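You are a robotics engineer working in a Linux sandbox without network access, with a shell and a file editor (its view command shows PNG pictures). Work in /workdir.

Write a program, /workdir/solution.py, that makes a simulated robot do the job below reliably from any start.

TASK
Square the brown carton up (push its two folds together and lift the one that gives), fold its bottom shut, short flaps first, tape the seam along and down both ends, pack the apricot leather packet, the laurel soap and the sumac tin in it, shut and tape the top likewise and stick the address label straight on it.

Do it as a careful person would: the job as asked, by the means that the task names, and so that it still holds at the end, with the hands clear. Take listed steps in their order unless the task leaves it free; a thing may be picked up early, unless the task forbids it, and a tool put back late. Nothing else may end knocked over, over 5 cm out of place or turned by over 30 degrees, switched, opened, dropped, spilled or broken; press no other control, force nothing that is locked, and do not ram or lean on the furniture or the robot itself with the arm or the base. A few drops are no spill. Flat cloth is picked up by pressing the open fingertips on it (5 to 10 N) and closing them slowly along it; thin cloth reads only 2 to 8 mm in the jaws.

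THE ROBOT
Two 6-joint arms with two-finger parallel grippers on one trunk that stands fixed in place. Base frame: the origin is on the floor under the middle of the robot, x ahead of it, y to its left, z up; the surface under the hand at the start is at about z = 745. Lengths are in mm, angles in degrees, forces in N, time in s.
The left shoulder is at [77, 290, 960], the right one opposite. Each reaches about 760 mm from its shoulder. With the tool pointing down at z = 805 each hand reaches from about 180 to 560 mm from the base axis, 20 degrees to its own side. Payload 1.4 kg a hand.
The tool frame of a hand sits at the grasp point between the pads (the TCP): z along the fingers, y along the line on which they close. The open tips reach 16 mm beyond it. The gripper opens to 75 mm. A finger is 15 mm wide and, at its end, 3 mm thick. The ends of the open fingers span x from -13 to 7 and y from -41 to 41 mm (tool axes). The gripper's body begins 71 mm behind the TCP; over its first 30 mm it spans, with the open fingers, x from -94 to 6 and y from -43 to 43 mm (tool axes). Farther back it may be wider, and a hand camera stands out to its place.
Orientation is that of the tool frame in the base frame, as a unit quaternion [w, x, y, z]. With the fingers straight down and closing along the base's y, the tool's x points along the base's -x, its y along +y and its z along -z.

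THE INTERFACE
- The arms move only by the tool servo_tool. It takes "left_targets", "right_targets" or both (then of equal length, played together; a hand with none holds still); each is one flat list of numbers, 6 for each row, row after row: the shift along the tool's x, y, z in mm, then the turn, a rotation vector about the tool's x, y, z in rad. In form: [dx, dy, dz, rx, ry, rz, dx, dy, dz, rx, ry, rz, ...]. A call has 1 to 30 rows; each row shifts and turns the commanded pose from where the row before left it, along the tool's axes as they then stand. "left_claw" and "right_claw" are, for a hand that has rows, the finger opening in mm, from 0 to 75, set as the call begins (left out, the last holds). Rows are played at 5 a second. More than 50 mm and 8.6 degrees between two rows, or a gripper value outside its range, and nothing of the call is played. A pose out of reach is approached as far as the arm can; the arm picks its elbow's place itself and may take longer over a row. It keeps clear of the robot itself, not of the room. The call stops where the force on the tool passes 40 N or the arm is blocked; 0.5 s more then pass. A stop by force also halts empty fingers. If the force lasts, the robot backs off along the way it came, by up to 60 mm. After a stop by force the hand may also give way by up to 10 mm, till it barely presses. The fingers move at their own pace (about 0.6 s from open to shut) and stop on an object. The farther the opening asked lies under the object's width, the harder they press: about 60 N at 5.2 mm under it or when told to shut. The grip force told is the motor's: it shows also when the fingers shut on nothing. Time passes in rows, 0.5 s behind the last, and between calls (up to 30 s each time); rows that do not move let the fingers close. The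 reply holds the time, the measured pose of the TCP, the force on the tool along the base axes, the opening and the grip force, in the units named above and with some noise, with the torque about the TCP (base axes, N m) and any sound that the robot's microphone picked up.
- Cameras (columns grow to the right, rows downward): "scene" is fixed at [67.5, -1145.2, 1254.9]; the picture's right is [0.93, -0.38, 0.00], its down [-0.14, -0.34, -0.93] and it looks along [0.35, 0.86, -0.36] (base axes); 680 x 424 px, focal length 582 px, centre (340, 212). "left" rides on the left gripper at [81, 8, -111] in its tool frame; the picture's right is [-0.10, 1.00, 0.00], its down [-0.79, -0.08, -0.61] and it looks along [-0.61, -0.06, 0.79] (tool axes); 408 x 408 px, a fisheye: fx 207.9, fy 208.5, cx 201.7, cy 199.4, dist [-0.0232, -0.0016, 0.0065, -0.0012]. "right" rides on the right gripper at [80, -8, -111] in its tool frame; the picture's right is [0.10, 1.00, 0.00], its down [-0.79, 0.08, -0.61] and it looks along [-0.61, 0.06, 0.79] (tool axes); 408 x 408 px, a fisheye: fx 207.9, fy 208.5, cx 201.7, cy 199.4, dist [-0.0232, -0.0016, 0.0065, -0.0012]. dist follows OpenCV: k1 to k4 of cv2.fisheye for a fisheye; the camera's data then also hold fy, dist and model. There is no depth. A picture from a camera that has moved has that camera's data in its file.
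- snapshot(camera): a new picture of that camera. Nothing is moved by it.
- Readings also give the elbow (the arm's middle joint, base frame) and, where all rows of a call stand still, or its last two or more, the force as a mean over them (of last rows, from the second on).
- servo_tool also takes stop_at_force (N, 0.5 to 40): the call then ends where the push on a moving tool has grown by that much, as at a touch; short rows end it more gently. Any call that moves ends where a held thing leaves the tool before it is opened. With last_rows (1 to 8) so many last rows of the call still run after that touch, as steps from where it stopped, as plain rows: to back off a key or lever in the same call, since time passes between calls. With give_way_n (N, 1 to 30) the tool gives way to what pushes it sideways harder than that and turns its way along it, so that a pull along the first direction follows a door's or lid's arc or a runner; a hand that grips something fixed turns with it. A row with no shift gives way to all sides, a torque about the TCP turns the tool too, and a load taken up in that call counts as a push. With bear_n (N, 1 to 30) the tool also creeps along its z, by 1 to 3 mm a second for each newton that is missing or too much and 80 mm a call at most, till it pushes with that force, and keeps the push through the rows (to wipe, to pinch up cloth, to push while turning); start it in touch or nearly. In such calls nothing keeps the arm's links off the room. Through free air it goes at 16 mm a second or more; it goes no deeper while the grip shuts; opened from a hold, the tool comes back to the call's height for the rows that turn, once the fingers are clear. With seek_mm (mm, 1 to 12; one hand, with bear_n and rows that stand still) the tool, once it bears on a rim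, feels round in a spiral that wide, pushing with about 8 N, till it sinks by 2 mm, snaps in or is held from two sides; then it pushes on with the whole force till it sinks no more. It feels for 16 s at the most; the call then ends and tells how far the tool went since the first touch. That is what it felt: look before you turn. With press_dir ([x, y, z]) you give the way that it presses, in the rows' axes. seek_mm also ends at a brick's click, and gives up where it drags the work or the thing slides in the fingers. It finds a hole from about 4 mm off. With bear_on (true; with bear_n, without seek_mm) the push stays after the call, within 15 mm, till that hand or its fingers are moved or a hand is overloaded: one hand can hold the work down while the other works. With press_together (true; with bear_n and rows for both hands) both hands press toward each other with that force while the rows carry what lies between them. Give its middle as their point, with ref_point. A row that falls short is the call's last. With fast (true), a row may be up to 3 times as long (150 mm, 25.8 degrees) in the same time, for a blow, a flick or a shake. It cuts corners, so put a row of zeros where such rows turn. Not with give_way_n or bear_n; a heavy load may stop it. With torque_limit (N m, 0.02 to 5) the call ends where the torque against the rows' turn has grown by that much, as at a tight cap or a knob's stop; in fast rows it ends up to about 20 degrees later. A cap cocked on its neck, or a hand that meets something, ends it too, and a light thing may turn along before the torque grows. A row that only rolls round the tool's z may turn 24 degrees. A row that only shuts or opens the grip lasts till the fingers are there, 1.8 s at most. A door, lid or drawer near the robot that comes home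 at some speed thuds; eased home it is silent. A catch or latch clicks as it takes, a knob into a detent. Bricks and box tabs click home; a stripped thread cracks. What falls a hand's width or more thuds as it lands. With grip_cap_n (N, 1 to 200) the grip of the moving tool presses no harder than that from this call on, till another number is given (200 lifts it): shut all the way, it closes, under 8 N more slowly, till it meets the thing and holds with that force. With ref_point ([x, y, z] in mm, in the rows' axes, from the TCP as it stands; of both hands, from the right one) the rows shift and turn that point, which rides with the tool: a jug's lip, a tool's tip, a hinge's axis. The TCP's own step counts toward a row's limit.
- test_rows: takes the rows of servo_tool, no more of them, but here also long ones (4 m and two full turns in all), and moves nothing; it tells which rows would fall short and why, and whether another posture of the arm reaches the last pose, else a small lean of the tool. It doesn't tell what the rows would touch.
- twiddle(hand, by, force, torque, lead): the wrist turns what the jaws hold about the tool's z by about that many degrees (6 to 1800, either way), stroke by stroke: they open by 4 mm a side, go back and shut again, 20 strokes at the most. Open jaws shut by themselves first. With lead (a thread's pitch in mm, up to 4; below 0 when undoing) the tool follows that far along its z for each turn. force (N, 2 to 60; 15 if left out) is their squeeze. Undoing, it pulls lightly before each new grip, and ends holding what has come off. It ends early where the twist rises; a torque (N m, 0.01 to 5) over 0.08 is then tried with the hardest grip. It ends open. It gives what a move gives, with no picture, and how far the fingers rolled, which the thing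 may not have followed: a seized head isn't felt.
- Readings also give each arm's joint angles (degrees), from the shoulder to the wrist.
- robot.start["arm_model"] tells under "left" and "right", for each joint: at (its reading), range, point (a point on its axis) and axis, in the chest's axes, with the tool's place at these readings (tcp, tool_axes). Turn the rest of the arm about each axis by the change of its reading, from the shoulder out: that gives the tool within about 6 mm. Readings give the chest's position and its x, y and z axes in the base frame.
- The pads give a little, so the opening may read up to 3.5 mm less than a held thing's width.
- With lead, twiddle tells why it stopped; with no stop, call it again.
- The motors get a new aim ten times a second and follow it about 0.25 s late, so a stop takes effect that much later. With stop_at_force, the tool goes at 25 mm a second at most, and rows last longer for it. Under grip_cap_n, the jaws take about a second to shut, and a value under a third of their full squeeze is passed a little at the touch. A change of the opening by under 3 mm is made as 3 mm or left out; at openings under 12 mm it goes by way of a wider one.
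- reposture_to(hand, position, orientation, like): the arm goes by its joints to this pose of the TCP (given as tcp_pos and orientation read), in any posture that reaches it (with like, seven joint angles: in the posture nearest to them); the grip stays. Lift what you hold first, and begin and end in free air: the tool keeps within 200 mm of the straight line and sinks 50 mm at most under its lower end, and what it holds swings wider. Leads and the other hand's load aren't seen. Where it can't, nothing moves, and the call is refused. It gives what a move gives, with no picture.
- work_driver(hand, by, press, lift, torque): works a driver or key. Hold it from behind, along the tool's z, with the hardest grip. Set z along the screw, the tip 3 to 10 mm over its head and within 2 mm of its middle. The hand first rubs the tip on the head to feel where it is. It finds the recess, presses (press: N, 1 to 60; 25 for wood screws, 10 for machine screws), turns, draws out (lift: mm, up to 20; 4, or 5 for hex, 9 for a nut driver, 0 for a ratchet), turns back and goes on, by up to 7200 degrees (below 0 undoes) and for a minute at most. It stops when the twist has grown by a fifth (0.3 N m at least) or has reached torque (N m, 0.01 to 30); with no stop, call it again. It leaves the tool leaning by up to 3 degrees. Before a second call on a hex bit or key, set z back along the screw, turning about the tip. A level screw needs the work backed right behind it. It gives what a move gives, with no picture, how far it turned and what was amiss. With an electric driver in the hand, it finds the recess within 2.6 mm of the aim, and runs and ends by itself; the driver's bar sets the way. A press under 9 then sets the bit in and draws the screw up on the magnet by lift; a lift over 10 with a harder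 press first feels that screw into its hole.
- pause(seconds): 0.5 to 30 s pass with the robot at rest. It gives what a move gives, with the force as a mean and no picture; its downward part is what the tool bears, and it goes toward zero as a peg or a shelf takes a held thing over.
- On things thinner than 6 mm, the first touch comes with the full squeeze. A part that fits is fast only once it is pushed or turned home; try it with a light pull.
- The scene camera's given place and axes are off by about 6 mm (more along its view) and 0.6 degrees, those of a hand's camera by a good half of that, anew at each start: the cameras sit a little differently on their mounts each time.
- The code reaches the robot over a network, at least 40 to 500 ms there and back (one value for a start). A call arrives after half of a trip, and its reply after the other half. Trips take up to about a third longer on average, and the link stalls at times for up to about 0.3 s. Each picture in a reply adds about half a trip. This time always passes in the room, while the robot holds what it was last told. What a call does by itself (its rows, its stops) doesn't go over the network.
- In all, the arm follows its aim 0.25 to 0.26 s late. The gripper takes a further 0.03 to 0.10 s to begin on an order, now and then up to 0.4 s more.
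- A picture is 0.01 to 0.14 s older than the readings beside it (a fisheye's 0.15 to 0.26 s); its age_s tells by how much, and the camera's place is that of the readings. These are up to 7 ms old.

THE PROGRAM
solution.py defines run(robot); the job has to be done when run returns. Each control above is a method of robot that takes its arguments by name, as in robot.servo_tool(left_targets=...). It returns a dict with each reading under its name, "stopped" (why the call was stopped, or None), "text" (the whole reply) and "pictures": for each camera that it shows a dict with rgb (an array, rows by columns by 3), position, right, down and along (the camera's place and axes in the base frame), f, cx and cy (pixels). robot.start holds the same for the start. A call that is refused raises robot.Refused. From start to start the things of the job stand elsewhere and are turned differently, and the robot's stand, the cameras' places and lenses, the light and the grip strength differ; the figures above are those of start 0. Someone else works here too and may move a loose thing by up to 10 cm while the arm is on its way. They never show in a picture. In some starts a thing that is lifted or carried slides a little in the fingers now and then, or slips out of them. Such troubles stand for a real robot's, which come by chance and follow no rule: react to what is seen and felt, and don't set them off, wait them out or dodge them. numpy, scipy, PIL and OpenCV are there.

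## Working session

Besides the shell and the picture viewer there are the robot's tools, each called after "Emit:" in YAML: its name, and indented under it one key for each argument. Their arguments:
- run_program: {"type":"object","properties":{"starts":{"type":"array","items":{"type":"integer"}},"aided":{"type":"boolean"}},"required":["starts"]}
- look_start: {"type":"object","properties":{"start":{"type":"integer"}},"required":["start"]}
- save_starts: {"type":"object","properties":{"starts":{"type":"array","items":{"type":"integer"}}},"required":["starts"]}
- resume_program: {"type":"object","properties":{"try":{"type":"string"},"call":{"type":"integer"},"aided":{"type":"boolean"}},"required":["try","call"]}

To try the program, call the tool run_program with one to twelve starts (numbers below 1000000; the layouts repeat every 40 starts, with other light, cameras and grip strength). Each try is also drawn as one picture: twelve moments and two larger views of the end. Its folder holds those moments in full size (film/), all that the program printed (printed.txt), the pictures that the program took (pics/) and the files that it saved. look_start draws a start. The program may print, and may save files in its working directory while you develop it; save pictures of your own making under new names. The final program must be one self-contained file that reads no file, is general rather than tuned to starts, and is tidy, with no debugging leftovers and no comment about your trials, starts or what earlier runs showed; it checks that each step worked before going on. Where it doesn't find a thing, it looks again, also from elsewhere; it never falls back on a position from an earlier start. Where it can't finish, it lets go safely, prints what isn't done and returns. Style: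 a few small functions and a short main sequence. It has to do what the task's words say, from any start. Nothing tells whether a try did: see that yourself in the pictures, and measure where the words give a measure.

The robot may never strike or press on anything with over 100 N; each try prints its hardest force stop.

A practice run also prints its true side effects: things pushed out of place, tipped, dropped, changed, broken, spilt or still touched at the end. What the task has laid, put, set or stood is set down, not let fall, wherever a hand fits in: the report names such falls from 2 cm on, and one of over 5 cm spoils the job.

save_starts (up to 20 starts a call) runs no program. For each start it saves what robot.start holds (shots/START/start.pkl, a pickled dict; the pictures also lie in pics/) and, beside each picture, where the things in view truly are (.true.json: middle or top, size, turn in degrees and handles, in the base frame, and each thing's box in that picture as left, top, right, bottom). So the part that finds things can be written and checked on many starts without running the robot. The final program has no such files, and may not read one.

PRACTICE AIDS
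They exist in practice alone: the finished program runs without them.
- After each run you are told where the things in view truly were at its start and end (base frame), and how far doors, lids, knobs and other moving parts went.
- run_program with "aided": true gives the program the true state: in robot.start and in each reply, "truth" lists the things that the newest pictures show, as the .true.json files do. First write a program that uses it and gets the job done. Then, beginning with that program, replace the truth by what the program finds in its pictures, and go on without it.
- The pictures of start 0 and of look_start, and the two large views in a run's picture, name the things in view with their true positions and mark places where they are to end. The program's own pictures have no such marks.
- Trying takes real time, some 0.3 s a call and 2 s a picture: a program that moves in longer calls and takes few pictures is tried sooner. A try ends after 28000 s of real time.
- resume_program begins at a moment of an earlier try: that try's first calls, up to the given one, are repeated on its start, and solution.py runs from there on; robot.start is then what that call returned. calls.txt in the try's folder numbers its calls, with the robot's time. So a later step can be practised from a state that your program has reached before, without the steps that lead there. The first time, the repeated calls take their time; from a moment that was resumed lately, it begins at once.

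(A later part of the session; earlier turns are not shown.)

Emit:
run_program:
  starts: [0,3,12,14,23,7,18,37,9,1,8,39]
  aided: true

```text
start 0: the program ran to its end; ended at 1549 s after 647 calls; force stops 0; side effects: none; picture: runs/084_start0/film.png
truly, at the start (base frame, mm): apricot leather packet middle [465.0, 384.0, 760.0], turned -177.0 degrees; brown carton inside top [351.0, -27.0, 823.0], turned -79.0 degrees; laurel soap middle [343.0, -368.0, 766.0], turned -74.0 degrees; sumac tin middle [440.0, -346.0, 763.0], turned -78.0 degrees; address label middle [473.0, 246.0, 825.0], turned -177.0 degrees; brown carton back bottom flap middle [337.0, -183.0, 756.0], turned to 0.0 degrees (shut 90.0, open 0.0); brown carton right bottom flap middle [348.0, -216.0, 749.0], turned to -0.0 degrees (shut 90.0, open 0.0); brown carton left bottom flap middle [305.0, 0.0, 753.0], turned to 0.0 degrees (shut 90.0, open 0.0); brown carton left wall middle [393.0, 17.0, 753.0], turned to 2.0 degrees (shut 90.0, open 0.0); brown carton back wall middle [429.0, -164.0, 756.0], turned to 178.0 degrees (shut 90.0, open 0.0); label feeder middle [475.0, 213.0, 787.0], turned -177.0 degrees; brown carton front bottom flap middle [308.0, -36.0, 747.0], turned to 0.0 degrees (shut 90.0, open 0.0); brown carton right wall middle [436.0, -199.0, 749.0], turned to 2.0 degrees (shut 90.0, open 0.0); brown carton left top flap middle [481.0, 35.0, 753.0], turned to 0.0 degrees (shut 90.0, open 0.0); brown carton back top flap middle [521.0, -146.0, 756.0], turned to 0.0 degrees (shut 90.0, open 0.0); brown carton right top flap middle [524.0, -181.0, 749.0], turned to -0.0 degrees (shut 90.0, open 0.0)
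truly, at the end (base frame, mm): brown carton middle [406.0, -151.0, 876.0], turned 13.0 degrees; brown carton inside top [389.0, -76.0, 926.0], turned 13.0 degrees; laurel soap middle [343.0, -368.0, 766.0], turned -74.0 degrees; sumac tin middle [440.0, -346.0, 763.0], turned -78.0 degrees; red tape gun middle [429.0, -481.0, 779.0], turned 12.0 degrees; brown carton front bottom flap middle [397.0, -114.0, 932.0], turned to 90.4 degrees (shut 90.0, open 0.0); tape gun tray middle [424.0, -436.0, 751.0], turned -78.0 degrees; brown carton left bottom flap middle [320.0, -94.0, 926.0], turned to 93.0 degrees (shut 90.0, open 0.0); label tray middle [471.0, 289.0, 751.0], turned -177.0 degrees; label feeder middle [475.0, 213.0, 787.0], turned -177.0 degrees; balcony door left sash middle [589.0, 541.0, 1107.0], slid to 0.0 (shut 0.0, open 600.0); brown carton front top flap middle [406.0, -150.0, 783.0], turned to 2.0 degrees (shut 90.0, open 0.0); brown carton left wall middle [282.0, -101.0, 876.0], turned to 87.8 degrees (shut 90.0, open 0.0); brown carton right bottom flap middle [463.0, -57.0, 923.0], turned to 97.4 degrees (shut 90.0, open 0.0); brown carton back bottom flap middle [385.0, -37.0, 932.0], turned to 90.5 degrees (shut 90.0, open 0.0); brown carton right wall middle [500.0, -50.0, 876.0], turned to 87.8 degrees (shut 90.0, open 0.0)
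truly, parts that move: brown carton back bottom flap turns from 90 (shut) to 0 (open) degrees: 0 at the start, -58.6 to 90.6 on the way, 90.5 at the end; brown carton right bottom flap turns from 90 (shut) to 0 (open) degrees: -0 at the start, -1.3 to 160.2 on the way, 97.4 at the end; brown carton left bottom flap turns from 90 (shut) to 0 (open) degrees: 0 at the start, 0 to 152.5 on the way, 93 at the end; brown carton left wall turns from 90 (shut) to 0 (open) degrees: 2 at the start, 2 to 135 on the way, 87.8 at the end; brown carton back wall turns from 90 (shut) to 0 (open) degrees: 178 at the start, 45 to 178 on the way, 92.2 at the end; brown carton front bottom flap turns from 90 (shut) to 0 (open) degrees: 0 at the start, 0 to 90.4 on the way, 90.4 at the end; brown carton right wall turns from 90 (shut) to 0 (open) degrees: 2 at the start, 2 to 135 on the way, 87.8 at the end; brown carton left top flap turns from 90 (shut) to 0 (open) degrees: 0 at the start, -0.5 to 0 on the way, -0.4 at the end
342 tape: the tape does not hold the seam
441 tape: the tape does not hold the seam
541 tape: the tape does not hold the seam
640 tape: the tape does not hold the seam
647 GAVE UP tape

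start 3: the program ran to its end; ended at 1526 s after 646 calls; force stops 0; side effects: none; picture: runs/084_start3/film.png
truly, at the start (base frame, mm): apricot leather packet middle [493.0, 368.0, 760.0], turned -177.0 degrees; brown carton inside top [376.0, 0.0, 823.0], turned -106.0 degrees; laurel soap middle [368.0, -363.0, 766.0], turned -93.0 degrees; sumac tin middle [467.0, -374.0, 763.0], turned -97.0 degrees; address label middle [500.0, 230.0, 825.0], turned -177.0 degrees; brown carton back bottom flap middle [293.0, -133.0, 756.0], turned to 0.0 degrees (shut 90.0, open 0.0); brown carton back wall middle [383.0, -158.0, 756.0], turned to 178.0 degrees (shut 90.0, open 0.0); brown carton left bottom flap middle [347.0, 44.0, 753.0], turned to 0.0 degrees (shut 90.0, open 0.0); brown carton front bottom flap middle [334.0, 12.0, 747.0], turned to 0.0 degrees (shut 90.0, open 0.0); brown carton back top flap middle [474.0, -183.0, 756.0], turned to 0.0 degrees (shut 90.0, open 0.0); brown carton left wall middle [433.0, 20.0, 753.0], turned to 2.0 degrees (shut 90.0, open 0.0); brown carton front top flap middle [514.0, -39.0, 747.0], turned to 0.0 degrees (shut 90.0, open 0.0); label feeder middle [502.0, 197.0, 787.0], turned -177.0 degrees; brown carton left top flap middle [520.0, -4.0, 753.0], turned to 0.0 degrees (shut 90.0, open 0.0); label tray middle [498.0, 273.0, 751.0], turned -177.0 degrees; tape gun tray middle [422.0, -453.0, 751.0], turned -97.0 degrees
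truly, at the end (base frame, mm): brown carton middle [413.0, -161.0, 876.0], turned 13.0 degrees; apricot leather packet middle [493.0, 368.0, 760.0], turned -177.0 degrees; brown carton inside top [396.0, -86.0, 926.0], turned 13.0 degrees; laurel soap middle [368.0, -363.0, 766.0], turned -93.0 degrees; sumac tin middle [467.0, -374.0, 763.0], turned -97.0 degrees; address label middle [500.0, 230.0, 825.0], turned -177.0 degrees; brown carton front bottom flap middle [404.0, -124.0, 932.0], turned to 90.4 degrees (shut 90.0, open 0.0); red tape gun middle [412.0, -499.0, 779.0], turned -8.0 degrees; tape gun tray middle [422.0, -453.0, 751.0], turned -97.0 degrees; brown carton left bottom flap middle [327.0, -103.0, 925.0], turned to 95.2 degrees (shut 90.0, open 0.0); balcony door left sash middle [589.0, 541.0, 1107.0], slid to 0.0 (shut 0.0, open 600.0); label tray middle [498.0, 273.0, 751.0], turned -177.0 degrees; brown carton front top flap middle [412.0, -160.0, 783.0], turned to 1.3 degrees (shut 90.0, open 0.0); brown carton left wall middle [290.0, -110.0, 876.0], turned to 87.4 degrees (shut 90.0, open 0.0); label feeder middle [502.0, 197.0, 787.0], turned -177.0 degrees; brown carton right bottom flap middle [471.0, -68.0, 923.0], turned to 97.2 degrees (shut 90.0, open 0.0)
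truly, parts that move: brown carton back bottom flap turns from 90 (shut) to 0 (open) degrees: 0 at the start, -60 to 90.5 on the way, 90.5 at the end; brown carton back wall turns from 90 (shut) to 0 (open) degrees: 178 at the start, 45 to 178 on the way, 92.6 at the end; brown carton left bottom flap turns from 90 (shut) to 0 (open) degrees: 0 at the start, 0 to 156.6 on the way, 95.2 at the end; brown carton front bottom flap turns from 90 (shut) to 0 (open) degrees: 0 at the start, 0 to 90.5 on the way, 90.4 at the end; brown carton back top flap turns from 90 (shut) to 0 (open) degrees: 0 at the start, -1.3 to 3 on the way, 0.8 at the end; brown carton left wall turns from 90 (shut) to 0 (open) degrees: 2 at the start, 2 to 135 on the way, 87.4 at the end; brown carton front top flap turns from 90 (shut) to 0 (open) degrees: 0 at the start, -0.1 to 7.3 on the way, 1.3 at the end; brown carton left top flap turns from 90 (shut) to 0 (open) degrees: 0 at the start, -0.4 to 0 on the way, -0.1 at the end
344 tape: the tape does not hold the seam
441 tape: the tape does not hold the seam
540 tape: the tape does not hold the seam
639 tape: the tape does not hold the seam
646 GAVE UP tape

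start 12: the program ran to its end; ended at 2033 s after 890 calls; force stops 0; side effects: none; picture: runs/084_start12/film.png
truly, at the start (base frame, mm): apricot leather packet middle [453.0, 384.0, 760.0], turned -163.0 degrees; brown carton inside top [454.0, -32.0, 823.0], turned -87.0 degrees; laurel soap middle [398.0, -347.0, 766.0], turned -82.0 degrees; sumac tin middle [498.0, -338.0, 763.0], turned -86.0 degrees; address label middle [492.0, 252.0, 825.0], turned -163.0 degrees; brown carton back bottom flap middle [417.0, -184.0, 756.0], turned to 0.0 degrees (shut 90.0, open 0.0); brown carton right bottom flap middle [423.0, -219.0, 749.0], turned to -0.0 degrees (shut 90.0, open 0.0); brown carton left bottom flap middle [412.0, 1.0, 753.0], turned to 0.0 degrees (shut 90.0, open 0.0); brown carton front bottom flap middle [410.0, -34.0, 747.0], turned to 0.0 degrees (shut 90.0, open 0.0); brown carton back wall middle [511.0, -179.0, 756.0], turned to 178.0 degrees (shut 90.0, open 0.0); brown carton right wall middle [513.0, -214.0, 749.0], turned to 2.0 degrees (shut 90.0, open 0.0); label feeder middle [502.0, 220.0, 787.0], turned -163.0 degrees; brown carton left wall middle [502.0, 6.0, 753.0], turned to 2.0 degrees (shut 90.0, open 0.0); label tray middle [480.0, 293.0, 751.0], turned -163.0 degrees; brown carton back top flap middle [605.0, -174.0, 756.0], turned to 0.0 degrees (shut 90.0, open 0.0); tape gun tray middle [469.0, -425.0, 751.0], turned -86.0 degrees
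truly, at the end (base frame, mm): brown carton middle [482.0, -135.0, 802.0], turned -167.0 degrees; address label middle [445.0, -21.0, 861.0], turned 104.0 degrees; brown carton back top flap middle [450.0, -24.0, 858.0], turned to 90.4 degrees (shut 90.0, open 0.0); brown carton left top flap middle [535.0, -46.0, 848.0], turned to 98.9 degrees (shut 90.0, open 0.0); brown carton front top flap middle [474.0, -98.0, 858.0], turned to 90.5 degrees (shut 90.0, open 0.0); brown carton back wall middle [442.0, 13.0, 802.0], turned to 92.6 degrees (shut 90.0, open 0.0); brown carton left wall middle [571.0, -36.0, 802.0], turned to 87.4 degrees (shut 90.0, open 0.0); brown carton right top flap middle [390.0, -76.0, 850.0], turned to 95.5 degrees (shut 90.0, open 0.0); brown carton right wall middle [353.0, -86.0, 802.0], turned to 87.4 degrees (shut 90.0, open 0.0); label feeder middle [502.0, 220.0, 787.0], turned -164.0 degrees; label tray middle [480.0, 293.0, 751.0], turned -163.0 degrees; balcony door left sash middle [589.0, 541.0, 1107.0], slid to 0.0 (shut 0.0, open 600.0); carton leaflet middle [789.0, -148.0, 878.0], turned -91.0 degrees
truly, parts that move: brown carton back bottom flap turns from 90 (shut) to 0 (open) degrees: 0 at the start, -60.2 to 90.5 on the way, 90 at the end; brown carton right bottom flap turns from 90 (shut) to 0 (open) degrees: -0 at the start, -0.1 to 163.9 on the way, 89.7 at the end; brown carton left bottom flap turns from 90 (shut) to 0 (open) degrees: 0 at the start, 0 to 153.8 on the way, 89.7 at the end; brown carton front bottom flap turns from 90 (shut) to 0 (open) degrees: 0 at the start, 0 to 90.4 on the way, 90 at the end; brown carton back wall turns from 90 (shut) to 0 (open) degrees: 178 at the start, 45 to 178 on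 the way, 92.6 at the end; brown carton right wall turns from 90 (shut) to 0 (open) degrees: 2 at the start, 2 to 135 on the way, 87.4 at the end; brown carton left wall turns from 90 (shut) to 0 (open) degrees: 2 at the start, 2 to 135 on the way, 87.4 at the end; brown carton back top flap turns from 90 (shut) to 0 (open) degrees: 0 at the start, -7.8 to 90.5 on the way, 90.4 at the end
345 tape: the tape does not hold the seam
468 set_upright: a hand has met something
568 what the right hand held has slipped out

start 14: the program ran to its end; ended at 1962 s after 734 calls; force stops 0; side effects: none; picture: runs/084_start14/film.png
truly, at the start (base frame, mm): apricot leather packet middle [402.0, 390.0, 760.0], turned -170.0 degrees; brown carton inside top [446.0, -24.0, 823.0], turned -90.0 degrees; laurel soap middle [360.0, -362.0, 766.0], turned -90.0 degrees; sumac tin middle [460.0, -366.0, 763.0], turned -94.0 degrees; address label middle [427.0, 255.0, 825.0], turned -170.0 degrees; brown carton back bottom flap middle [402.0, -174.0, 756.0], turned to 0.0 degrees (shut 90.0, open 0.0); brown carton right bottom flap middle [406.0, -209.0, 749.0], turned to -0.0 degrees (shut 90.0, open 0.0); brown carton left bottom flap middle [406.0, 11.0, 753.0], turned to 0.0 degrees (shut 90.0, open 0.0); label feeder middle [433.0, 222.0, 787.0], turned -170.0 degrees; brown carton front bottom flap middle [402.0, -24.0, 747.0], turned to 0.0 degrees (shut 90.0, open 0.0); brown carton back wall middle [496.0, -173.0, 756.0], turned to 178.0 degrees (shut 90.0, open 0.0); brown carton right wall middle [496.0, -209.0, 749.0], turned to 2.0 degrees (shut 90.0, open 0.0); brown carton left wall middle [495.0, 12.0, 753.0], turned to 2.0 degrees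 (shut 90.0, open 0.0); label tray middle [420.0, 297.0, 751.0], turned -170.0 degrees; brown carton back top flap middle [590.0, -173.0, 756.0], turned to 0.0 degrees (shut 90.0, open 0.0); brown carton right top flap middle [586.0, -208.0, 749.0], turned to -0.0 degrees (shut 90.0, open 0.0)
truly, at the end (base frame, mm): brown carton middle [479.0, -116.0, 802.0], turned -168.0 degrees; address label middle [444.0, -2.0, 861.0], turned 104.0 degrees; brown carton back top flap middle [448.0, -5.0, 858.0], turned to 90.5 degrees (shut 90.0, open 0.0); brown carton left top flap middle [532.0, -27.0, 847.0], turned to 100.6 degrees (shut 90.0, open 0.0); brown carton front top flap middle [471.0, -79.0, 858.0], turned to 90.5 degrees (shut 90.0, open 0.0); brown carton back wall middle [440.0, 33.0, 802.0], turned to 92.5 degrees (shut 90.0, open 0.0); brown carton right top flap middle [387.0, -56.0, 850.0], turned to 96.4 degrees (shut 90.0, open 0.0); brown carton left wall middle [569.0, -17.0, 802.0], turned to 87.5 degrees (shut 90.0, open 0.0); brown carton right wall middle [350.0, -66.0, 802.0], turned to 87.5 degrees (shut 90.0, open 0.0); label feeder middle [435.0, 222.0, 787.0], turned -170.0 degrees; label tray middle [422.0, 297.0, 751.0], turned -170.0 degrees; balcony door left sash middle [589.0, 541.0, 1107.0], slid to 0.0 (shut 0.0, open 600.0); carton leaflet middle [807.0, -115.0, 878.0], turned -103.0 degrees
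truly, parts that move: brown carton back bottom flap turns from 90 (shut) to 0 (open) degrees: 0 at the start, -60.9 to 90.6 on the way, 90 at the end; brown carton right bottom flap turns from 90 (shut) to 0 (open) degrees: -0 at the start, -0 to 164.4 on the way, 89.7 at the end; brown carton left bottom flap turns from 90 (shut) to 0 (open) degrees: 0 at the start, 0 to 155.5 on the way, 89.7 at the end; brown carton front bottom flap turns from 90 (shut) to 0 (open) degrees: 0 at the start, 0 to 90.4 on the way, 90 at the end; brown carton back wall turns from 90 (shut) to 0 (open) degrees: 178 at the start, 45 to 178 on the way, 92.5 at the end; brown carton right wall turns from 90 (shut) to 0 (open) degrees: 2 at the start, 2 to 135 on the way, 87.5 at the end; brown carton left wall turns from 90 (shut) to 0 (open) degrees: 2 at the start, 2 to 135 on the way, 87.5 at the end; brown carton back top flap turns from 90 (shut) to 0 (open) degrees: 0 at the start, -8.2 to 90.5 on the way, 90.5 at the end

start 23: the program ran to its end; ended at 1262 s after 516 calls; force stops 0; side effects: none; picture: runs/084_start23/film.png
truly, at the start (base frame, mm): apricot leather packet middle [514.0, 251.0, 760.0], turned 94.0 degrees; brown carton inside top [400.0, -35.0, 823.0], turned -118.0 degrees; laurel soap middle [350.0, -377.0, 766.0], turned -94.0 degrees; sumac tin middle [450.0, -388.0, 763.0], turned -98.0 degrees; address label middle [376.0, 242.0, 825.0], turned 94.0 degrees; brown carton back bottom flap middle [291.0, -148.0, 756.0], turned to 0.0 degrees (shut 90.0, open 0.0); brown carton right bottom flap middle [278.0, -181.0, 749.0], turned to -0.0 degrees (shut 90.0, open 0.0); brown carton back wall middle [374.0, -191.0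, 756.0], turned to 178.0 degrees (shut 90.0, open 0.0); brown carton right wall middle [358.0, -223.0, 749.0], turned to 2.0 degrees (shut 90.0, open 0.0); brown carton left bottom flap middle [380.0, 14.0, 753.0], turned to 0.0 degrees (shut 90.0, open 0.0); brown carton front bottom flap middle [360.0, -15.0, 747.0], turned to 0.0 degrees (shut 90.0, open 0.0); label feeder middle [343.0, 240.0, 787.0], turned 94.0 degrees; brown carton back top flap middle [457.0, -235.0, 756.0], turned to 0.0 degrees (shut 90.0, open 0.0); brown carton right top flap middle [437.0, -264.0, 749.0], turned to -0.0 degrees (shut 90.0, open 0.0); brown carton left wall middle [460.0, -27.0, 753.0], turned to 2.0 degrees (shut 90.0, open 0.0); label tray middle [419.0, 245.0, 751.0], turned 94.0 degrees
truly, at the end (base frame, mm): brown carton middle [283.0, -311.0, 771.0], turned -51.0 degrees; apricot leather packet middle [514.0, 251.0, 760.0], turned 94.0 degrees; brown carton inside top [234.0, -330.0, 846.0], turned -51.0 degrees; laurel soap middle [342.0, -385.0, 766.0], turned -94.0 degrees; sumac tin middle [450.0, -389.0, 763.0], turned -97.0 degrees; address label middle [376.0, 242.0, 825.0], turned 94.0 degrees; brown carton right wall middle [344.0, -385.0, 871.0], turned to 87.4 degrees (shut 90.0, open 0.0); brown carton right top flap middle [413.0, -328.0, 871.0], turned to 0.5 degrees (shut 90.0, open 0.0); brown carton back wall middle [266.0, -290.0, 922.0], turned to 92.6 degrees (shut 90.0, open 0.0); brown carton back top flap middle [339.0, -231.0, 921.0], turned to 1.5 degrees (shut 90.0, open 0.0); brown carton right bottom flap middle [283.0, -387.0, 864.0], turned to 95.7 degrees (shut 90.0, open 0.0); brown carton back bottom flap middle [229.0, -332.0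, 885.0], turned to 90.4 degrees (shut 90.0, open 0.0); brown carton front bottom flap middle [235.0, -340.0, 808.0], turned to 90.3 degrees (shut 90.0, open 0.0); label feeder middle [343.0, 240.0, 787.0], turned 94.0 degrees; brown carton front top flap middle [356.0, -252.0, 772.0], turned to 1.3 degrees (shut 90.0, open 0.0); tape gun tray middle [405.0, -470.0, 751.0], turned -97.0 degrees
truly, parts that move: brown carton back bottom flap turns from 90 (shut) to 0 (open) degrees: 0 at the start, -60.6 to 90.5 on the way, 90.4 at the end; brown carton right bottom flap turns from 90 (shut) to 0 (open) degrees: -0 at the start, -0 to 159.5 on the way, 95.7 at the end; brown carton back wall turns from 90 (shut) to 0 (open) degrees: 178 at the start, 45 to 178 on the way, 92.6 at the end; brown carton right wall turns from 90 (shut) to 0 (open) degrees: 2 at the start, 2 to 135 on the way, 87.4 at the end; brown carton left bottom flap turns from 90 (shut) to 0 (open) degrees: 0 at the start, -0.9 to 156.5 on the way, 95.2 at the end; brown carton front bottom flap turns from 90 (shut) to 0 (open) degrees: 0 at the start, 0 to 90.5 on the way, 90.3 at the end; brown carton back top flap turns from 90 (shut) to 0 (open) degrees: 0 at the start, -3.2 to 4.3 on the way, 1.5 at the end; brown carton right top flap turns from 90 (shut) to 0 (open) degrees: -0 at the start, -0 to 0.5 on the way, 0.5 at the end
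341 tape: the tape does not hold the seam
440 tape: the tape does not hold the seam
488 tape: the roller has lost the far end
500 tape: the right hand has no room to work
516 GAVE UP tape

start 7: the program ran to its end; ended at 1857 s after 747 calls; force stops 0; side effects: none; picture: runs/084_start7/film.png
truly, at the start (base frame, mm): apricot leather packet middle [354.0, 422.0, 760.0], turned 172.0 degrees; brown carton inside top [398.0, -18.0, 823.0], turned -90.0 degrees; laurel soap middle [422.0, -321.0, 766.0], turned -85.0 degrees; sumac tin middle [522.0, -317.0, 763.0], turned -89.0 degrees; address label middle [335.0, 285.0, 825.0], turned 172.0 degrees; label feeder middle [331.0, 253.0, 787.0], turned 172.0 degrees; brown carton back bottom flap middle [354.0, -168.0, 756.0], turned to 0.0 degrees (shut 90.0, open 0.0); brown carton front bottom flap middle [353.0, -18.0, 747.0], turned to 0.0 degrees (shut 90.0, open 0.0); brown carton left bottom flap middle [357.0, 17.0, 753.0], turned to 0.0 degrees (shut 90.0, open 0.0); label tray middle [341.0, 328.0, 751.0], turned 172.0 degrees; brown carton back wall middle [448.0, -167.0, 756.0], turned to 178.0 degrees (shut 90.0, open 0.0); brown carton left wall middle [447.0, 18.0, 753.0], turned to 2.0 degrees (shut 90.0, open 0.0); brown carton left top flap middle [537.0, 18.0, 753.0], turned to 0.0 degrees (shut 90.0, open 0.0); brown carton back top flap middle [542.0, -167.0, 756.0], turned to 0.0 degrees (shut 90.0, open 0.0); brown carton front top flap middle [541.0, -17.0, 747.0], turned to 0.0 degrees (shut 90.0, open 0.0)
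truly, at the end (base frame, mm): brown carton middle [477.0, -117.0, 802.0], turned -166.0 degrees; address label middle [441.0, -3.0, 860.0], turned 107.0 degrees; brown carton left top flap middle [527.0, -26.0, 848.0], turned to 99.7 degrees (shut 90.0, open 0.0); brown carton front top flap middle [467.0, -80.0, 858.0], turned to 90.5 degrees (shut 90.0, open 0.0); brown carton back top flap middle [443.0, -6.0, 858.0], turned to 90.5 degrees (shut 90.0, open 0.0); brown carton left wall middle [563.0, -16.0, 802.0], turned to 87.5 degrees (shut 90.0, open 0.0); brown carton right top flap middle [383.0, -59.0, 850.0], turned to 96.3 degrees (shut 90.0, open 0.0); brown carton back wall middle [433.0, 31.0, 802.0], turned to 92.5 degrees (shut 90.0, open 0.0); brown carton right wall middle [346.0, -70.0, 802.0], turned to 87.5 degrees (shut 90.0, open 0.0); label feeder middle [332.0, 253.0, 787.0], turned 172.0 degrees; carton leaflet middle [770.0, 10.0, 878.0], turned -83.0 degrees; label tray middle [341.0, 328.0, 751.0], turned 172.0 degrees; balcony door left sash middle [589.0, 591.0, 1107.0], slid to 0.0 (shut 0.0, open 600.0); tape gun tray middle [488.0, -403.0, 751.0], turned -89.0 degrees; red tape gun middle [487.0, -449.0, 779.0], turned 0.0 degrees
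truly, parts that move: brown carton back bottom flap turns from 90 (shut) to 0 (open) degrees: 0 at the start, -60.2 to 90.6 on the way, 90 at the end; brown carton front bottom flap turns from 90 (shut) to 0 (open) degrees: 0 at the start, 0 to 90.4 on the way, 90 at the end; brown carton left bottom flap turns from 90 (shut) to 0 (open) degrees: 0 at the start, 0 to 155.3 on the way, 89.7 at the end; brown carton back wall turns from 90 (shut) to 0 (open) degrees: 178 at the start, 45 to 178 on the way, 92.5 at the end; brown carton left wall turns from 90 (shut) to 0 (open) degrees: 2 at the start, 2 to 135 on the way, 87.5 at the end; brown carton left top flap turns from 90 (shut) to 0 (open) degrees: 0 at the start, -3.1 to 163.7 on the way, 99.7 at the end; brown carton back top flap turns from 90 (shut) to 0 (open) degrees: 0 at the start, -8.2 to 90.5 on the way, 90.5 at the end; brown carton front top flap turns from 90 (shut) to 0 (open) degrees: 0 at the start, -0.7 to 90.6 on the way, 90.5 at the end

start 18: the program ran to its end; ended at 1479 s after 653 calls; force stops 0; side effects: none; picture: runs/084_start18/film.png
truly, at the start (base frame, mm): apricot leather packet middle [364.0, 280.0, 760.0], turned -90.0 degrees; brown carton inside top [400.0, 2.0, 823.0], turned -90.0 degrees; laurel soap middle [399.0, -300.0, 766.0], turned -88.0 degrees; sumac tin middle [499.0, -301.0, 763.0], turned -92.0 degrees; address label middle [502.0, 279.0, 825.0], turned -90.0 degrees; brown carton back bottom flap middle [356.0, -148.0, 756.0], turned to 0.0 degrees (shut 90.0, open 0.0); brown carton left bottom flap middle [360.0, 37.0, 753.0], turned to 0.0 degrees (shut 90.0, open 0.0); brown carton right bottom flap middle [360.0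, -183.0, 749.0], turned to -0.0 degrees (shut 90.0, open 0.0); brown carton front bottom flap middle [356.0, 2.0, 747.0], turned to 0.0 degrees (shut 90.0, open 0.0); brown carton back wall middle [450.0, -148.0, 756.0], turned to 178.0 degrees (shut 90.0, open 0.0); brown carton left wall middle [450.0, 37.0, 753.0], turned to 2.0 degrees (shut 90.0, open 0.0); label tray middle [459.0, 279.0, 751.0], turned -90.0 degrees; brown carton left top flap middle [540.0, 37.0, 753.0], turned to 0.0 degrees (shut 90.0, open 0.0); brown carton back top flap middle [544.0, -148.0, 756.0], turned to 0.0 degrees (shut 90.0, open 0.0); brown carton right top flap middle [540.0, -183.0, 749.0], turned to -0.0 degrees (shut 90.0, open 0.0); label feeder middle [535.0, 279.0, 787.0], turned -90.0 degrees
truly, at the end (base frame, mm): brown carton middle [423.0, -162.0, 876.0], turned 13.0 degrees; apricot leather packet middle [364.0, 280.0, 760.0], turned -90.0 degrees; brown carton inside top [405.0, -88.0, 926.0], turned 13.0 degrees; laurel soap middle [399.0, -300.0, 766.0], turned -88.0 degrees; sumac tin middle [563.0, -321.0, 763.0], turned -94.0 degrees; address label middle [502.0, 279.0, 825.0], turned -90.0 degrees; red tape gun middle [457.0, -430.0, 779.0], turned -2.0 degrees; brown carton front bottom flap middle [414.0, -125.0, 932.0], turned to 90.4 degrees (shut 90.0, open 0.0); tape gun tray middle [461.0, -385.0, 751.0], turned -92.0 degrees; brown carton left bottom flap middle [337.0, -105.0, 925.0], turned to 94.6 degrees (shut 90.0, open 0.0); label tray middle [459.0, 279.0, 751.0], turned -90.0 degrees; label feeder middle [535.0, 279.0, 787.0], turned -90.0 degrees; balcony door left sash middle [589.0, 541.0, 1107.0], slid to 0.0 (shut 0.0, open 600.0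); brown carton left wall middle [300.0, -112.0, 876.0], turned to 87.4 degrees (shut 90.0, open 0.0); brown carton front top flap middle [423.0, -161.0, 783.0], turned to 1.2 degrees (shut 90.0, open 0.0); brown carton right bottom flap middle [480.0, -68.0, 923.0], turned to 97.9 degrees (shut 90.0, open 0.0)
truly, parts that move: brown carton back bottom flap turns from 90 (shut) to 0 (open) degrees: 0 at the start, -60.2 to 90.5 on the way, 90.5 at the end; brown carton left bottom flap turns from 90 (shut) to 0 (open) degrees: 0 at the start, 0 to 155.6 on the way, 94.6 at the end; brown carton right bottom flap turns from 90 (shut) to 0 (open) degrees: -0 at the start, -0.1 to 161 on the way, 97.9 at the end; brown carton front bottom flap turns from 90 (shut) to 0 (open) degrees: 0 at the start, 0 to 90.5 on the way, 90.4 at the end; brown carton back wall turns from 90 (shut) to 0 (open) degrees: 178 at the start, 45 to 178 on the way, 92.6 at the end; brown carton left wall turns from 90 (shut) to 0 (open) degrees: 2 at the start, 2 to 135 on the way, 87.4 at the end; brown carton left top flap turns from 90 (shut) to 0 (open) degrees: 0 at the start, -0.4 to 0 on the way, -0.4 at the end; brown carton back top flap turns from 90 (shut) to 0 (open) degrees: 0 at the start, -2.8 to 2.1 on the way, 1 at the end
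346 tape: the tape does not hold the seam
444 tape: the tape does not hold the seam
545 tape: the tape does not hold the seam
646 tape: the tape does not hold the seam
653 GAVE UP tape

start 37: the program ran to its end; ended at 766 s after 348 calls; force stops 0; side effects: gun tray was pushed out of place; picture: runs/084_start37/film.png
truly, at the start (base frame, mm): apricot leather packet middle [443.0, 517.0, 760.0], turned -78.0 degrees; brown carton inside top [423.0, 236.0, 823.0], turned -88.0 degrees; laurel soap middle [518.0, -239.0, 766.0], turned 99.0 degrees; sumac tin middle [418.0, -250.0, 763.0], turned 95.0 degrees; address label middle [578.0, 546.0, 825.0], turned -78.0 degrees; tape gun tray middle [446.0, -162.0, 751.0], turned 95.0 degrees; red tape gun middle [444.0, -117.0, 779.0], turned -175.0 degrees; brown carton right bottom flap middle [389.0, 50.0, 749.0], turned to -0.0 degrees (shut 90.0, open 0.0); brown carton right wall middle [479.0, 52.0, 749.0], turned to 2.0 degrees (shut 90.0, open 0.0); brown carton left bottom flap middle [382.0, 270.0, 753.0], turned to 0.0 degrees (shut 90.0, open 0.0); brown carton back bottom flap middle [384.0, 85.0, 756.0], turned to 0.0 degrees (shut 90.0, open 0.0); brown carton back wall middle [478.0, 88.0, 756.0], turned to 178.0 degrees (shut 90.0, open 0.0); brown carton right top flap middle [568.0, 55.0, 749.0], turned to -0.0 degrees (shut 90.0, open 0.0); brown carton front bottom flap middle [379.0, 235.0, 747.0], turned to 0.0 degrees (shut 90.0, open 0.0); label tray middle [536.0, 537.0, 751.0], turned -78.0 degrees; brown carton back top flap middle [571.0, 90.0, 756.0], turned to 0.0 degrees (shut 90.0, open 0.0)
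truly, at the end (base frame, mm): brown carton middle [397.0, -154.0, 876.0], turned 11.0 degrees; apricot leather packet middle [443.0, 517.0, 760.0], turned -78.0 degrees; brown carton inside top [382.0, -79.0, 926.0], turned 11.0 degrees; laurel soap middle [508.0, -398.0, 766.0], turned 92.0 degrees; sumac tin middle [408.0, -397.0, 763.0], turned 88.0 degrees; address label middle [578.0, 546.0, 825.0], turned -78.0 degrees; red tape gun middle [448.0, -269.0, 779.0], turned 178.0 degrees; brown carton front bottom flap middle [391.0, -125.0, 956.0], turned to 52.0 degrees (shut 90.0, open 0.0); tape gun tray middle [445.0, -313.0, 751.0], turned 88.0 degrees; brown carton left bottom flap middle [313.0, -94.0, 924.0], turned to 95.7 degrees (shut 90.0, open 0.0); brown carton front top flap middle [397.0, -153.0, 783.0], turned to 2.0 degrees (shut 90.0, open 0.0); brown carton left wall middle [276.0, -99.0, 876.0], turned to 87.4 degrees (shut 90.0, open 0.0); brown carton right bottom flap middle [458.0, -63.0, 924.0], turned to 96.6 degrees (shut 90.0, open 0.0); label tray middle [536.0, 537.0, 751.0], turned -78.0 degrees; brown carton back bottom flap middle [380.0, -32.0, 955.0], turned to 53.3 degrees (shut 90.0, open 0.0); brown carton left top flap middle [276.0, -99.0, 787.0], turned to 0.2 degrees (shut 90.0, open 0.0)
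truly, parts that move: brown carton right bottom flap turns from 90 (shut) to 0 (open) degrees: -0 at the start, -0 to 158.9 on the way, 96.6 at the end; brown carton right wall turns from 90 (shut) to 0 (open) degrees: 2 at the start, 2 to 135 on the way, 87.4 at the end; brown carton left bottom flap turns from 90 (shut) to 0 (open) degrees: 0 at the start, 0 to 157.7 on the way, 95.7 at the end; brown carton back bottom flap turns from 90 (shut) to 0 (open) degrees: 0 at the start, -58.5 to 90.5 on the way, 53.3 at the end; brown carton back wall turns from 90 (shut) to 0 (open) degrees: 178 at the start, 45 to 178 on the way, 92.6 at the end; brown carton right top flap turns from 90 (shut) to 0 (open) degrees: -0 at the start, -0 to -0 on the way, 0 at the end; brown carton front bottom flap turns from 90 (shut) to 0 (open) degrees: 0 at the start, 0 to 90.5 on the way, 52 at the end; brown carton back top flap turns from 90 (shut) to 0 (open) degrees: 0 at the start, -2 to 2.7 on the way, -0.9 at the end
283 tape: the right hand has no room to work
302 tape: the right hand has no room to work
321 tape: the right hand has no room to work
341 tape: the right hand has no room to work
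348 GAVE UP tape

start 9: the program ran to its end; ended at 1612 s after 683 calls; force stops 0; side effects: gun tray was pushed out of place; picture: runs/084_start9/film.png
truly, at the start (base frame, mm): apricot leather packet middle [500.0, 423.0, 760.0], turned -72.0 degrees; brown carton inside top [479.0, 140.0, 823.0], turned -89.0 degrees; laurel soap middle [572.0, -366.0, 766.0], turned 92.0 degrees; sumac tin middle [472.0, -364.0, 763.0], turned 88.0 degrees; address label middle [631.0, 465.0, 825.0], turned -72.0 degrees; brown carton left bottom flap middle [438.0, 174.0, 753.0], turned to 0.0 degrees (shut 90.0, open 0.0); brown carton front bottom flap middle [435.0, 139.0, 747.0], turned to 0.0 degrees (shut 90.0, open 0.0); brown carton back bottom flap middle [439.0, -11.0, 756.0], turned to 0.0 degrees (shut 90.0, open 0.0); brown carton left wall middle [528.0, 176.0, 753.0], turned to 2.0 degrees (shut 90.0, open 0.0); red tape gun middle [513.0, -236.0, 779.0], turned 178.0 degrees; tape gun tray middle [510.0, -280.0, 751.0], turned 88.0 degrees; brown carton right bottom flap middle [443.0, -46.0, 749.0], turned to -0.0 degrees (shut 90.0, open 0.0); brown carton back wall middle [532.0, -9.0, 756.0], turned to 178.0 degrees (shut 90.0, open 0.0); brown carton right wall middle [533.0, -44.0, 749.0], turned to 2.0 degrees (shut 90.0, open 0.0); brown carton left top flap middle [618.0, 178.0, 753.0], turned to 0.0 degrees (shut 90.0, open 0.0)
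truly, at the end (base frame, mm): brown carton middle [403.0, -157.0, 876.0], turned 13.0 degrees; apricot leather packet middle [500.0, 423.0, 760.0], turned -72.0 degrees; brown carton inside top [386.0, -83.0, 926.0], turned 13.0 degrees; laurel soap middle [538.0, -421.0, 766.0], turned 93.0 degrees; sumac tin middle [438.0, -421.0, 763.0], turned 89.0 degrees; address label middle [631.0, 465.0, 825.0], turned -72.0 degrees; red tape gun middle [368.0, -343.0, 779.0], turned 45.0 degrees; brown carton front bottom flap middle [394.0, -120.0, 932.0], turned to 90.5 degrees (shut 90.0, open 0.0); tape gun tray middle [475.0, -337.0, 751.0], turned 89.0 degrees; brown carton left bottom flap middle [317.0, -100.0, 924.0], turned to 96.0 degrees (shut 90.0, open 0.0); brown carton front top flap middle [402.0, -157.0, 783.0], turned to 1.3 degrees (shut 90.0, open 0.0); brown carton left wall middle [280.0, -107.0, 876.0], turned to 87.4 degrees (shut 90.0, open 0.0); brown carton right bottom flap middle [461.0, -64.0, 923.0], turned to 98.3 degrees (shut 90.0, open 0.0); brown carton back bottom flap middle [383.0, -43.0, 932.0], turned to 90.5 degrees (shut 90.0, open 0.0); label tray middle [591.0, 452.0, 751.0], turned -72.0 degrees; brown carton left top flap middle [280.0, -106.0, 787.0], turned to 0.4 degrees (shut 90.0, open 0.0)
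truly, parts that move: brown carton left bottom flap turns from 90 (shut) to 0 (open) degrees: 0 at the start, 0 to 157.8 on the way, 96 at the end; brown carton front bottom flap turns from 90 (shut) to 0 (open) degrees: 0 at the start, 0 to 90.5 on the way, 90.5 at the end; brown carton back bottom flap turns from 90 (shut) to 0 (open) degrees: 0 at the start, -58.8 to 90.5 on the way, 90.5 at the end; brown carton left wall turns from 90 (shut) to 0 (open) degrees: 2 at the start, 2 to 135 on the way, 87.4 at the end; brown carton right bottom flap turns from 90 (shut) to 0 (open) degrees: -0 at the start, -0.1 to 161.6 on the way, 98.3 at the end; brown carton back wall turns from 90 (shut) to 0 (open) degrees: 178 at the start, 45 to 178 on the way, 92.6 at the end; brown carton right wall turns from 90 (shut) to 0 (open) degrees: 2 at the start, 2 to 135 on the way, 87.4 at the end; brown carton left top flap turns from 90 (shut) to 0 (open) degrees: 0 at the start, 0 to 0.5 on the way, 0.4 at the end
380 tape: the tape does not hold the seam
478 tape: the tape does not hold the seam
576 tape: the tape does not hold the seam
676 tape: the tape does not hold the seam
683 GAVE UP tape

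start 1: the program ran to its end; ended at 1456 s after 667 calls; force stops 0; side effects: gun tray was pushed out of place; picture: runs/084_start1/film.png
truly, at the start (base frame, mm): apricot leather packet middle [505.0, 384.0, 760.0], turned 69.0 degrees; brown carton inside top [400.0, 102.0, 823.0], turned -90.0 degrees; laurel soap middle [369.0, -213.0, 766.0], turned -82.0 degrees; sumac tin middle [468.0, -204.0, 763.0], turned -86.0 degrees; address label middle [376.0, 433.0, 825.0], turned 69.0 degrees; label feeder middle [345.0, 445.0, 787.0], turned 69.0 degrees; brown carton back bottom flap middle [356.0, -48.0, 756.0], turned to 0.0 degrees (shut 90.0, open 0.0); brown carton right bottom flap middle [360.0, -83.0, 749.0], turned to -0.0 degrees (shut 90.0, open 0.0); brown carton back wall middle [450.0, -48.0, 756.0], turned to 178.0 degrees (shut 90.0, open 0.0); brown carton right wall middle [450.0, -83.0, 749.0], turned to 2.0 degrees (shut 90.0, open 0.0); brown carton front bottom flap middle [356.0, 102.0, 747.0], turned to 0.0 degrees (shut 90.0, open 0.0); label tray middle [416.0, 418.0, 751.0], turned 69.0 degrees; brown carton left bottom flap middle [360.0, 137.0, 753.0], turned to 0.0 degrees (shut 90.0, open 0.0); brown carton left wall middle [450.0, 137.0, 753.0], turned to 2.0 degrees (shut 90.0, open 0.0); brown carton back top flap middle [544.0, -48.0, 756.0], turned to 0.0 degrees (shut 90.0, open 0.0); tape gun tray middle [440.0, -291.0, 751.0], turned -86.0 degrees
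truly, at the end (base frame, mm): brown carton middle [397.0, -172.0, 876.0], turned 11.0 degrees; brown carton inside top [382.0, -96.0, 926.0], turned 11.0 degrees; laurel soap middle [374.0, -272.0, 766.0], turned -87.0 degrees; sumac tin middle [474.0, -272.0, 763.0], turned -91.0 degrees; address label middle [376.0, 433.0, 825.0], turned 69.0 degrees; label feeder middle [345.0, 445.0, 787.0], turned 69.0 degrees; red tape gun middle [432.0, -400.0, 779.0], turned -2.0 degrees; brown carton front bottom flap middle [390.0, -134.0, 932.0], turned to 90.5 degrees (shut 90.0, open 0.0); tape gun tray middle [437.0, -356.0, 751.0], turned -91.0 degrees; label tray middle [416.0, 418.0, 751.0], turned 69.0 degrees; brown carton left bottom flap middle [313.0, -112.0, 924.0], turned to 95.9 degrees (shut 90.0, open 0.0); brown carton front top flap middle [397.0, -171.0, 783.0], turned to 1.2 degrees (shut 90.0, open 0.0); brown carton left wall middle [276.0, -117.0, 876.0], turned to 87.4 degrees (shut 90.0, open 0.0); brown carton right bottom flap middle [458.0, -80.0, 923.0], turned to 97.4 degrees (shut 90.0, open 0.0); brown carton back bottom flap middle [381.0, -57.0, 932.0], turned to 90.5 degrees (shut 90.0, open 0.0); brown carton left top flap middle [276.0, -117.0, 787.0], turned to 1.1 degrees (shut 90.0, open 0.0)
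truly, parts that move: brown carton back bottom flap turns from 90 (shut) to 0 (open) degrees: 0 at the start, -58.9 to 90.5 on the way, 90.5 at the end; brown carton right bottom flap turns from 90 (shut) to 0 (open) degrees: -0 at the start, -0 to 160.1 on the way, 97.4 at the end; brown carton back wall turns from 90 (shut) to 0 (open) degrees: 178 at the start, 45 to 178 on the way, 92.6 at the end; brown carton right wall turns from 90 (shut) to 0 (open) degrees: 2 at the start, 2 to 135 on the way, 87.4 at the end; brown carton front bottom flap turns from 90 (shut) to 0 (open) degrees: 0 at the start, 0 to 90.5 on the way, 90.5 at the end; brown carton left bottom flap turns from 90 (shut) to 0 (open) degrees: 0 at the start, 0 to 157.5 on the way, 95.9 at the end; brown carton left wall turns from 90 (shut) to 0 (open) degrees: 2 at the start, 2 to 135 on the way, 87.4 at the end; brown carton back top flap turns from 90 (shut) to 0 (open) degrees: 0 at the start, -1.9 to 2.5 on the way, 1.2 at the end
364 tape: the tape does not hold the seam
463 tape: the tape does not hold the seam
563 tape: the tape does not hold the seam
660 tape: the tape does not hold the seam
667 GAVE UP tape

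start 8: the program ran to its end; ended at 2344 s after 1004 calls; force stops 0; side effects: none; picture: runs/084_start8/film.png
truly, at the start (base frame, mm): apricot leather packet middle [429.0, 305.0, 760.0], turned 84.0 degrees; brown carton inside top [348.0, -10.0, 823.0], turned -77.0 degrees; laurel soap middle [475.0, -489.0, 766.0], turned 117.0 degrees; sumac tin middle [383.0, -529.0, 763.0], turned 113.0 degrees; address label middle [291.0, 319.0, 825.0], turned 84.0 degrees; brown carton left bottom flap middle [301.0, 15.0, 753.0], turned to 0.0 degrees (shut 90.0, open 0.0); red tape gun middle [367.0, -395.0, 779.0], turned -157.0 degrees; brown carton front bottom flap middle [305.0, -20.0, 747.0], turned to 0.0 degrees (shut 90.0, open 0.0); brown carton left wall middle [388.0, 36.0, 753.0], turned to 2.0 degrees (shut 90.0, open 0.0); tape gun tray middle [383.0, -437.0, 751.0], turned 113.0 degrees; brown carton left top flap middle [476.0, 57.0, 753.0], turned to 0.0 degrees (shut 90.0, open 0.0); label feeder middle [259.0, 322.0, 787.0], turned 84.0 degrees; brown carton back bottom flap middle [340.0, -166.0, 756.0], turned to 0.0 degrees (shut 90.0, open 0.0); label tray middle [334.0, 314.0, 751.0], turned 84.0 degrees; brown carton back wall middle [431.0, -144.0, 756.0], turned to 178.0 degrees (shut 90.0, open 0.0); brown carton right bottom flap middle [352.0, -199.0, 749.0], turned to -0.0 degrees (shut 90.0, open 0.0)
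truly, at the end (base frame, mm): brown carton middle [477.0, -125.0, 802.0], turned -166.0 degrees; address label middle [446.0, -14.0, 860.0], turned -77.0 degrees; brown carton back top flap middle [443.0, -15.0, 858.0], turned to 90.5 degrees (shut 90.0, open 0.0); brown carton right top flap middle [383.0, -68.0, 849.0], turned to 97.4 degrees (shut 90.0, open 0.0); brown carton front top flap middle [468.0, -88.0, 858.0], turned to 90.4 degrees (shut 90.0, open 0.0); brown carton back wall middle [433.0, 22.0, 802.0], turned to 92.6 degrees (shut 90.0, open 0.0); brown carton left top flap middle [527.0, -35.0, 851.0], turned to 95.4 degrees (shut 90.0, open 0.0); brown carton right wall middle [347.0, -79.0, 802.0], turned to 87.4 degrees (shut 90.0, open 0.0); brown carton left wall middle [564.0, -24.0, 802.0], turned to 87.4 degrees (shut 90.0, open 0.0); label feeder middle [259.0, 322.0, 787.0], turned 84.0 degrees; balcony door left sash middle [539.0, 541.0, 1107.0], slid to 0.0 (shut 0.0, open 600.0); label tray middle [334.0, 315.0, 751.0], turned 84.0 degrees; carton leaflet middle [746.0, -110.0, 878.0], turned -98.0 degrees; red tape gun middle [365.0, -394.0, 779.0], turned -157.0 degrees
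truly, parts that move: brown carton left bottom flap turns from 90 (shut) to 0 (open) degrees: 0 at the start, 0 to 157.6 on the way, 89.7 at the end; brown carton front bottom flap turns from 90 (shut) to 0 (open) degrees: 0 at the start, 0 to 90.5 on the way, 90 at the end; brown carton left wall turns from 90 (shut) to 0 (open) degrees: 2 at the start, 2 to 135 on the way, 87.4 at the end; brown carton left top flap turns from 90 (shut) to 0 (open) degrees: 0 at the start, -3.1 to 157 on the way, 95.4 at the end; brown carton back bottom flap turns from 90 (shut) to 0 (open) degrees: 0 at the start, -58.9 to 90.5 on the way, 90 at the end; brown carton back wall turns from 90 (shut) to 0 (open) degrees: 178 at the start, 45 to 178 on the way, 92.6 at the end; brown carton right bottom flap turns from 90 (shut) to 0 (open) degrees: -0 at the start, -0 to 158.8 on the way, 89.7 at the end; brown carton right wall turns from 90 (shut) to 0 (open) degrees: 2 at the start, 2 to 135 on the way, 87.4 at the end
363 tape: the tape does not hold the seam
463 tape: the tape does not hold the seam

start 39: the program ran to its end; ended at 2280 s after 937 calls; force stops 0; side effects: none; picture: runs/084_start39/film.png
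truly, at the start (base frame, mm): brown carton middle [448.0, -39.0, 747.0], turned -96.0 degrees; apricot leather packet middle [642.0, 292.0, 760.0], turned 90.0 degrees; brown carton inside top [399.0, -34.0, 823.0], turned -96.0 degrees; laurel soap middle [355.0, -367.0, 766.0], turned -85.0 degrees; sumac tin middle [455.0, -362.0, 763.0], turned -89.0 degrees; address label middle [504.0, 292.0, 825.0], turned 90.0 degrees; brown carton back bottom flap middle [339.0, -178.0, 756.0], turned to 0.0 degrees (shut 90.0, open 0.0); brown carton back wall middle [433.0, -188.0, 756.0], turned to 178.0 degrees (shut 90.0, open 0.0); brown carton front bottom flap middle [355.0, -29.0, 747.0], turned to 0.0 degrees (shut 90.0, open 0.0); brown carton left bottom flap middle [362.0, 5.0, 753.0], turned to 0.0 degrees (shut 90.0, open 0.0); brown carton left wall middle [452.0, -4.0, 753.0], turned to 2.0 degrees (shut 90.0, open 0.0); label feeder middle [471.0, 292.0, 787.0], turned 90.0 degrees; brown carton back top flap middle [526.0, -197.0, 756.0], turned to 0.0 degrees (shut 90.0, open 0.0); balcony door left sash middle [589.0, 541.0, 1107.0], slid to 0.0 (shut 0.0, open 600.0); brown carton front top flap middle [541.0, -48.0, 747.0], turned to 0.0 degrees (shut 90.0, open 0.0); brown carton left top flap middle [541.0, -13.0, 753.0], turned to 0.0 degrees (shut 90.0, open 0.0)
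truly, at the end (base frame, mm): brown carton middle [475.0, -110.0, 802.0], turned -165.0 degrees; address label middle [433.0, -2.0, 860.0], turned 108.0 degrees; brown carton back top flap middle [438.0, 0.0, 858.0], turned to 90.4 degrees (shut 90.0, open 0.0); brown carton left top flap middle [523.0, -18.0, 849.0], turned to 97.7 degrees (shut 90.0, open 0.0); brown carton front top flap middle [465.0, -73.0, 858.0], turned to 90.4 degrees (shut 90.0, open 0.0); brown carton back wall middle [428.0, 37.0, 802.0], turned to 92.5 degrees (shut 90.0, open 0.0); brown carton right top flap middle [380.0, -55.0, 851.0], turned to 95.5 degrees (shut 90.0, open 0.0); brown carton left wall middle [559.0, -7.0, 802.0], turned to 87.5 degrees (shut 90.0, open 0.0); brown carton right wall middle [344.0, -66.0, 802.0], turned to 87.5 degrees (shut 90.0, open 0.0); label feeder middle [466.0, 292.0, 787.0], turned 88.0 degrees; balcony door left sash middle [589.0, 541.0, 1107.0], slid to 0.0 (shut 0.0, open 600.0); label tray middle [543.0, 289.0, 751.0], turned 88.0 degrees; carton leaflet middle [758.0, -171.0, 878.0], turned -85.0 degrees
truly, parts that move: brown carton back bottom flap turns from 90 (shut) to 0 (open) degrees: 0 at the start, -60.2 to 90.6 on the way, 90 at the end; brown carton back wall turns from 90 (shut) to 0 (open) degrees: 178 at the start, 45 to 178 on the way, 92.5 at the end; brown carton front bottom flap turns from 90 (shut) to 0 (open) degrees: 0 at the start, 0 to 90.5 on the way, 90 at the end; brown carton left bottom flap turns from 90 (shut) to 0 (open) degrees: 0 at the start, -0.1 to 159.2 on the way, 89.7 at the end; brown carton left wall turns from 90 (shut) to 0 (open) degrees: 2 at the start, 2 to 135 on the way, 87.5 at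 the end; brown carton back top flap turns from 90 (shut) to 0 (open) degrees: 0 at the start, -7.7 to 90.5 on the way, 90.4 at the end; balcony door left sash slides from 0 (shut) to 600 (open) mm: 0 at the start, 0 to 0 on the way, 0 at the end; brown carton front top flap turns from 90 (shut) to 0 (open) degrees: 0 at the start, -1.5 to 90.5 on the way, 90.4 at the end
618 what the right hand held has slipped out
724 stick_label: the label is not in the hand
771 stick_label: the label is not in the hand
819 stick_label: the label is not in the hand
```

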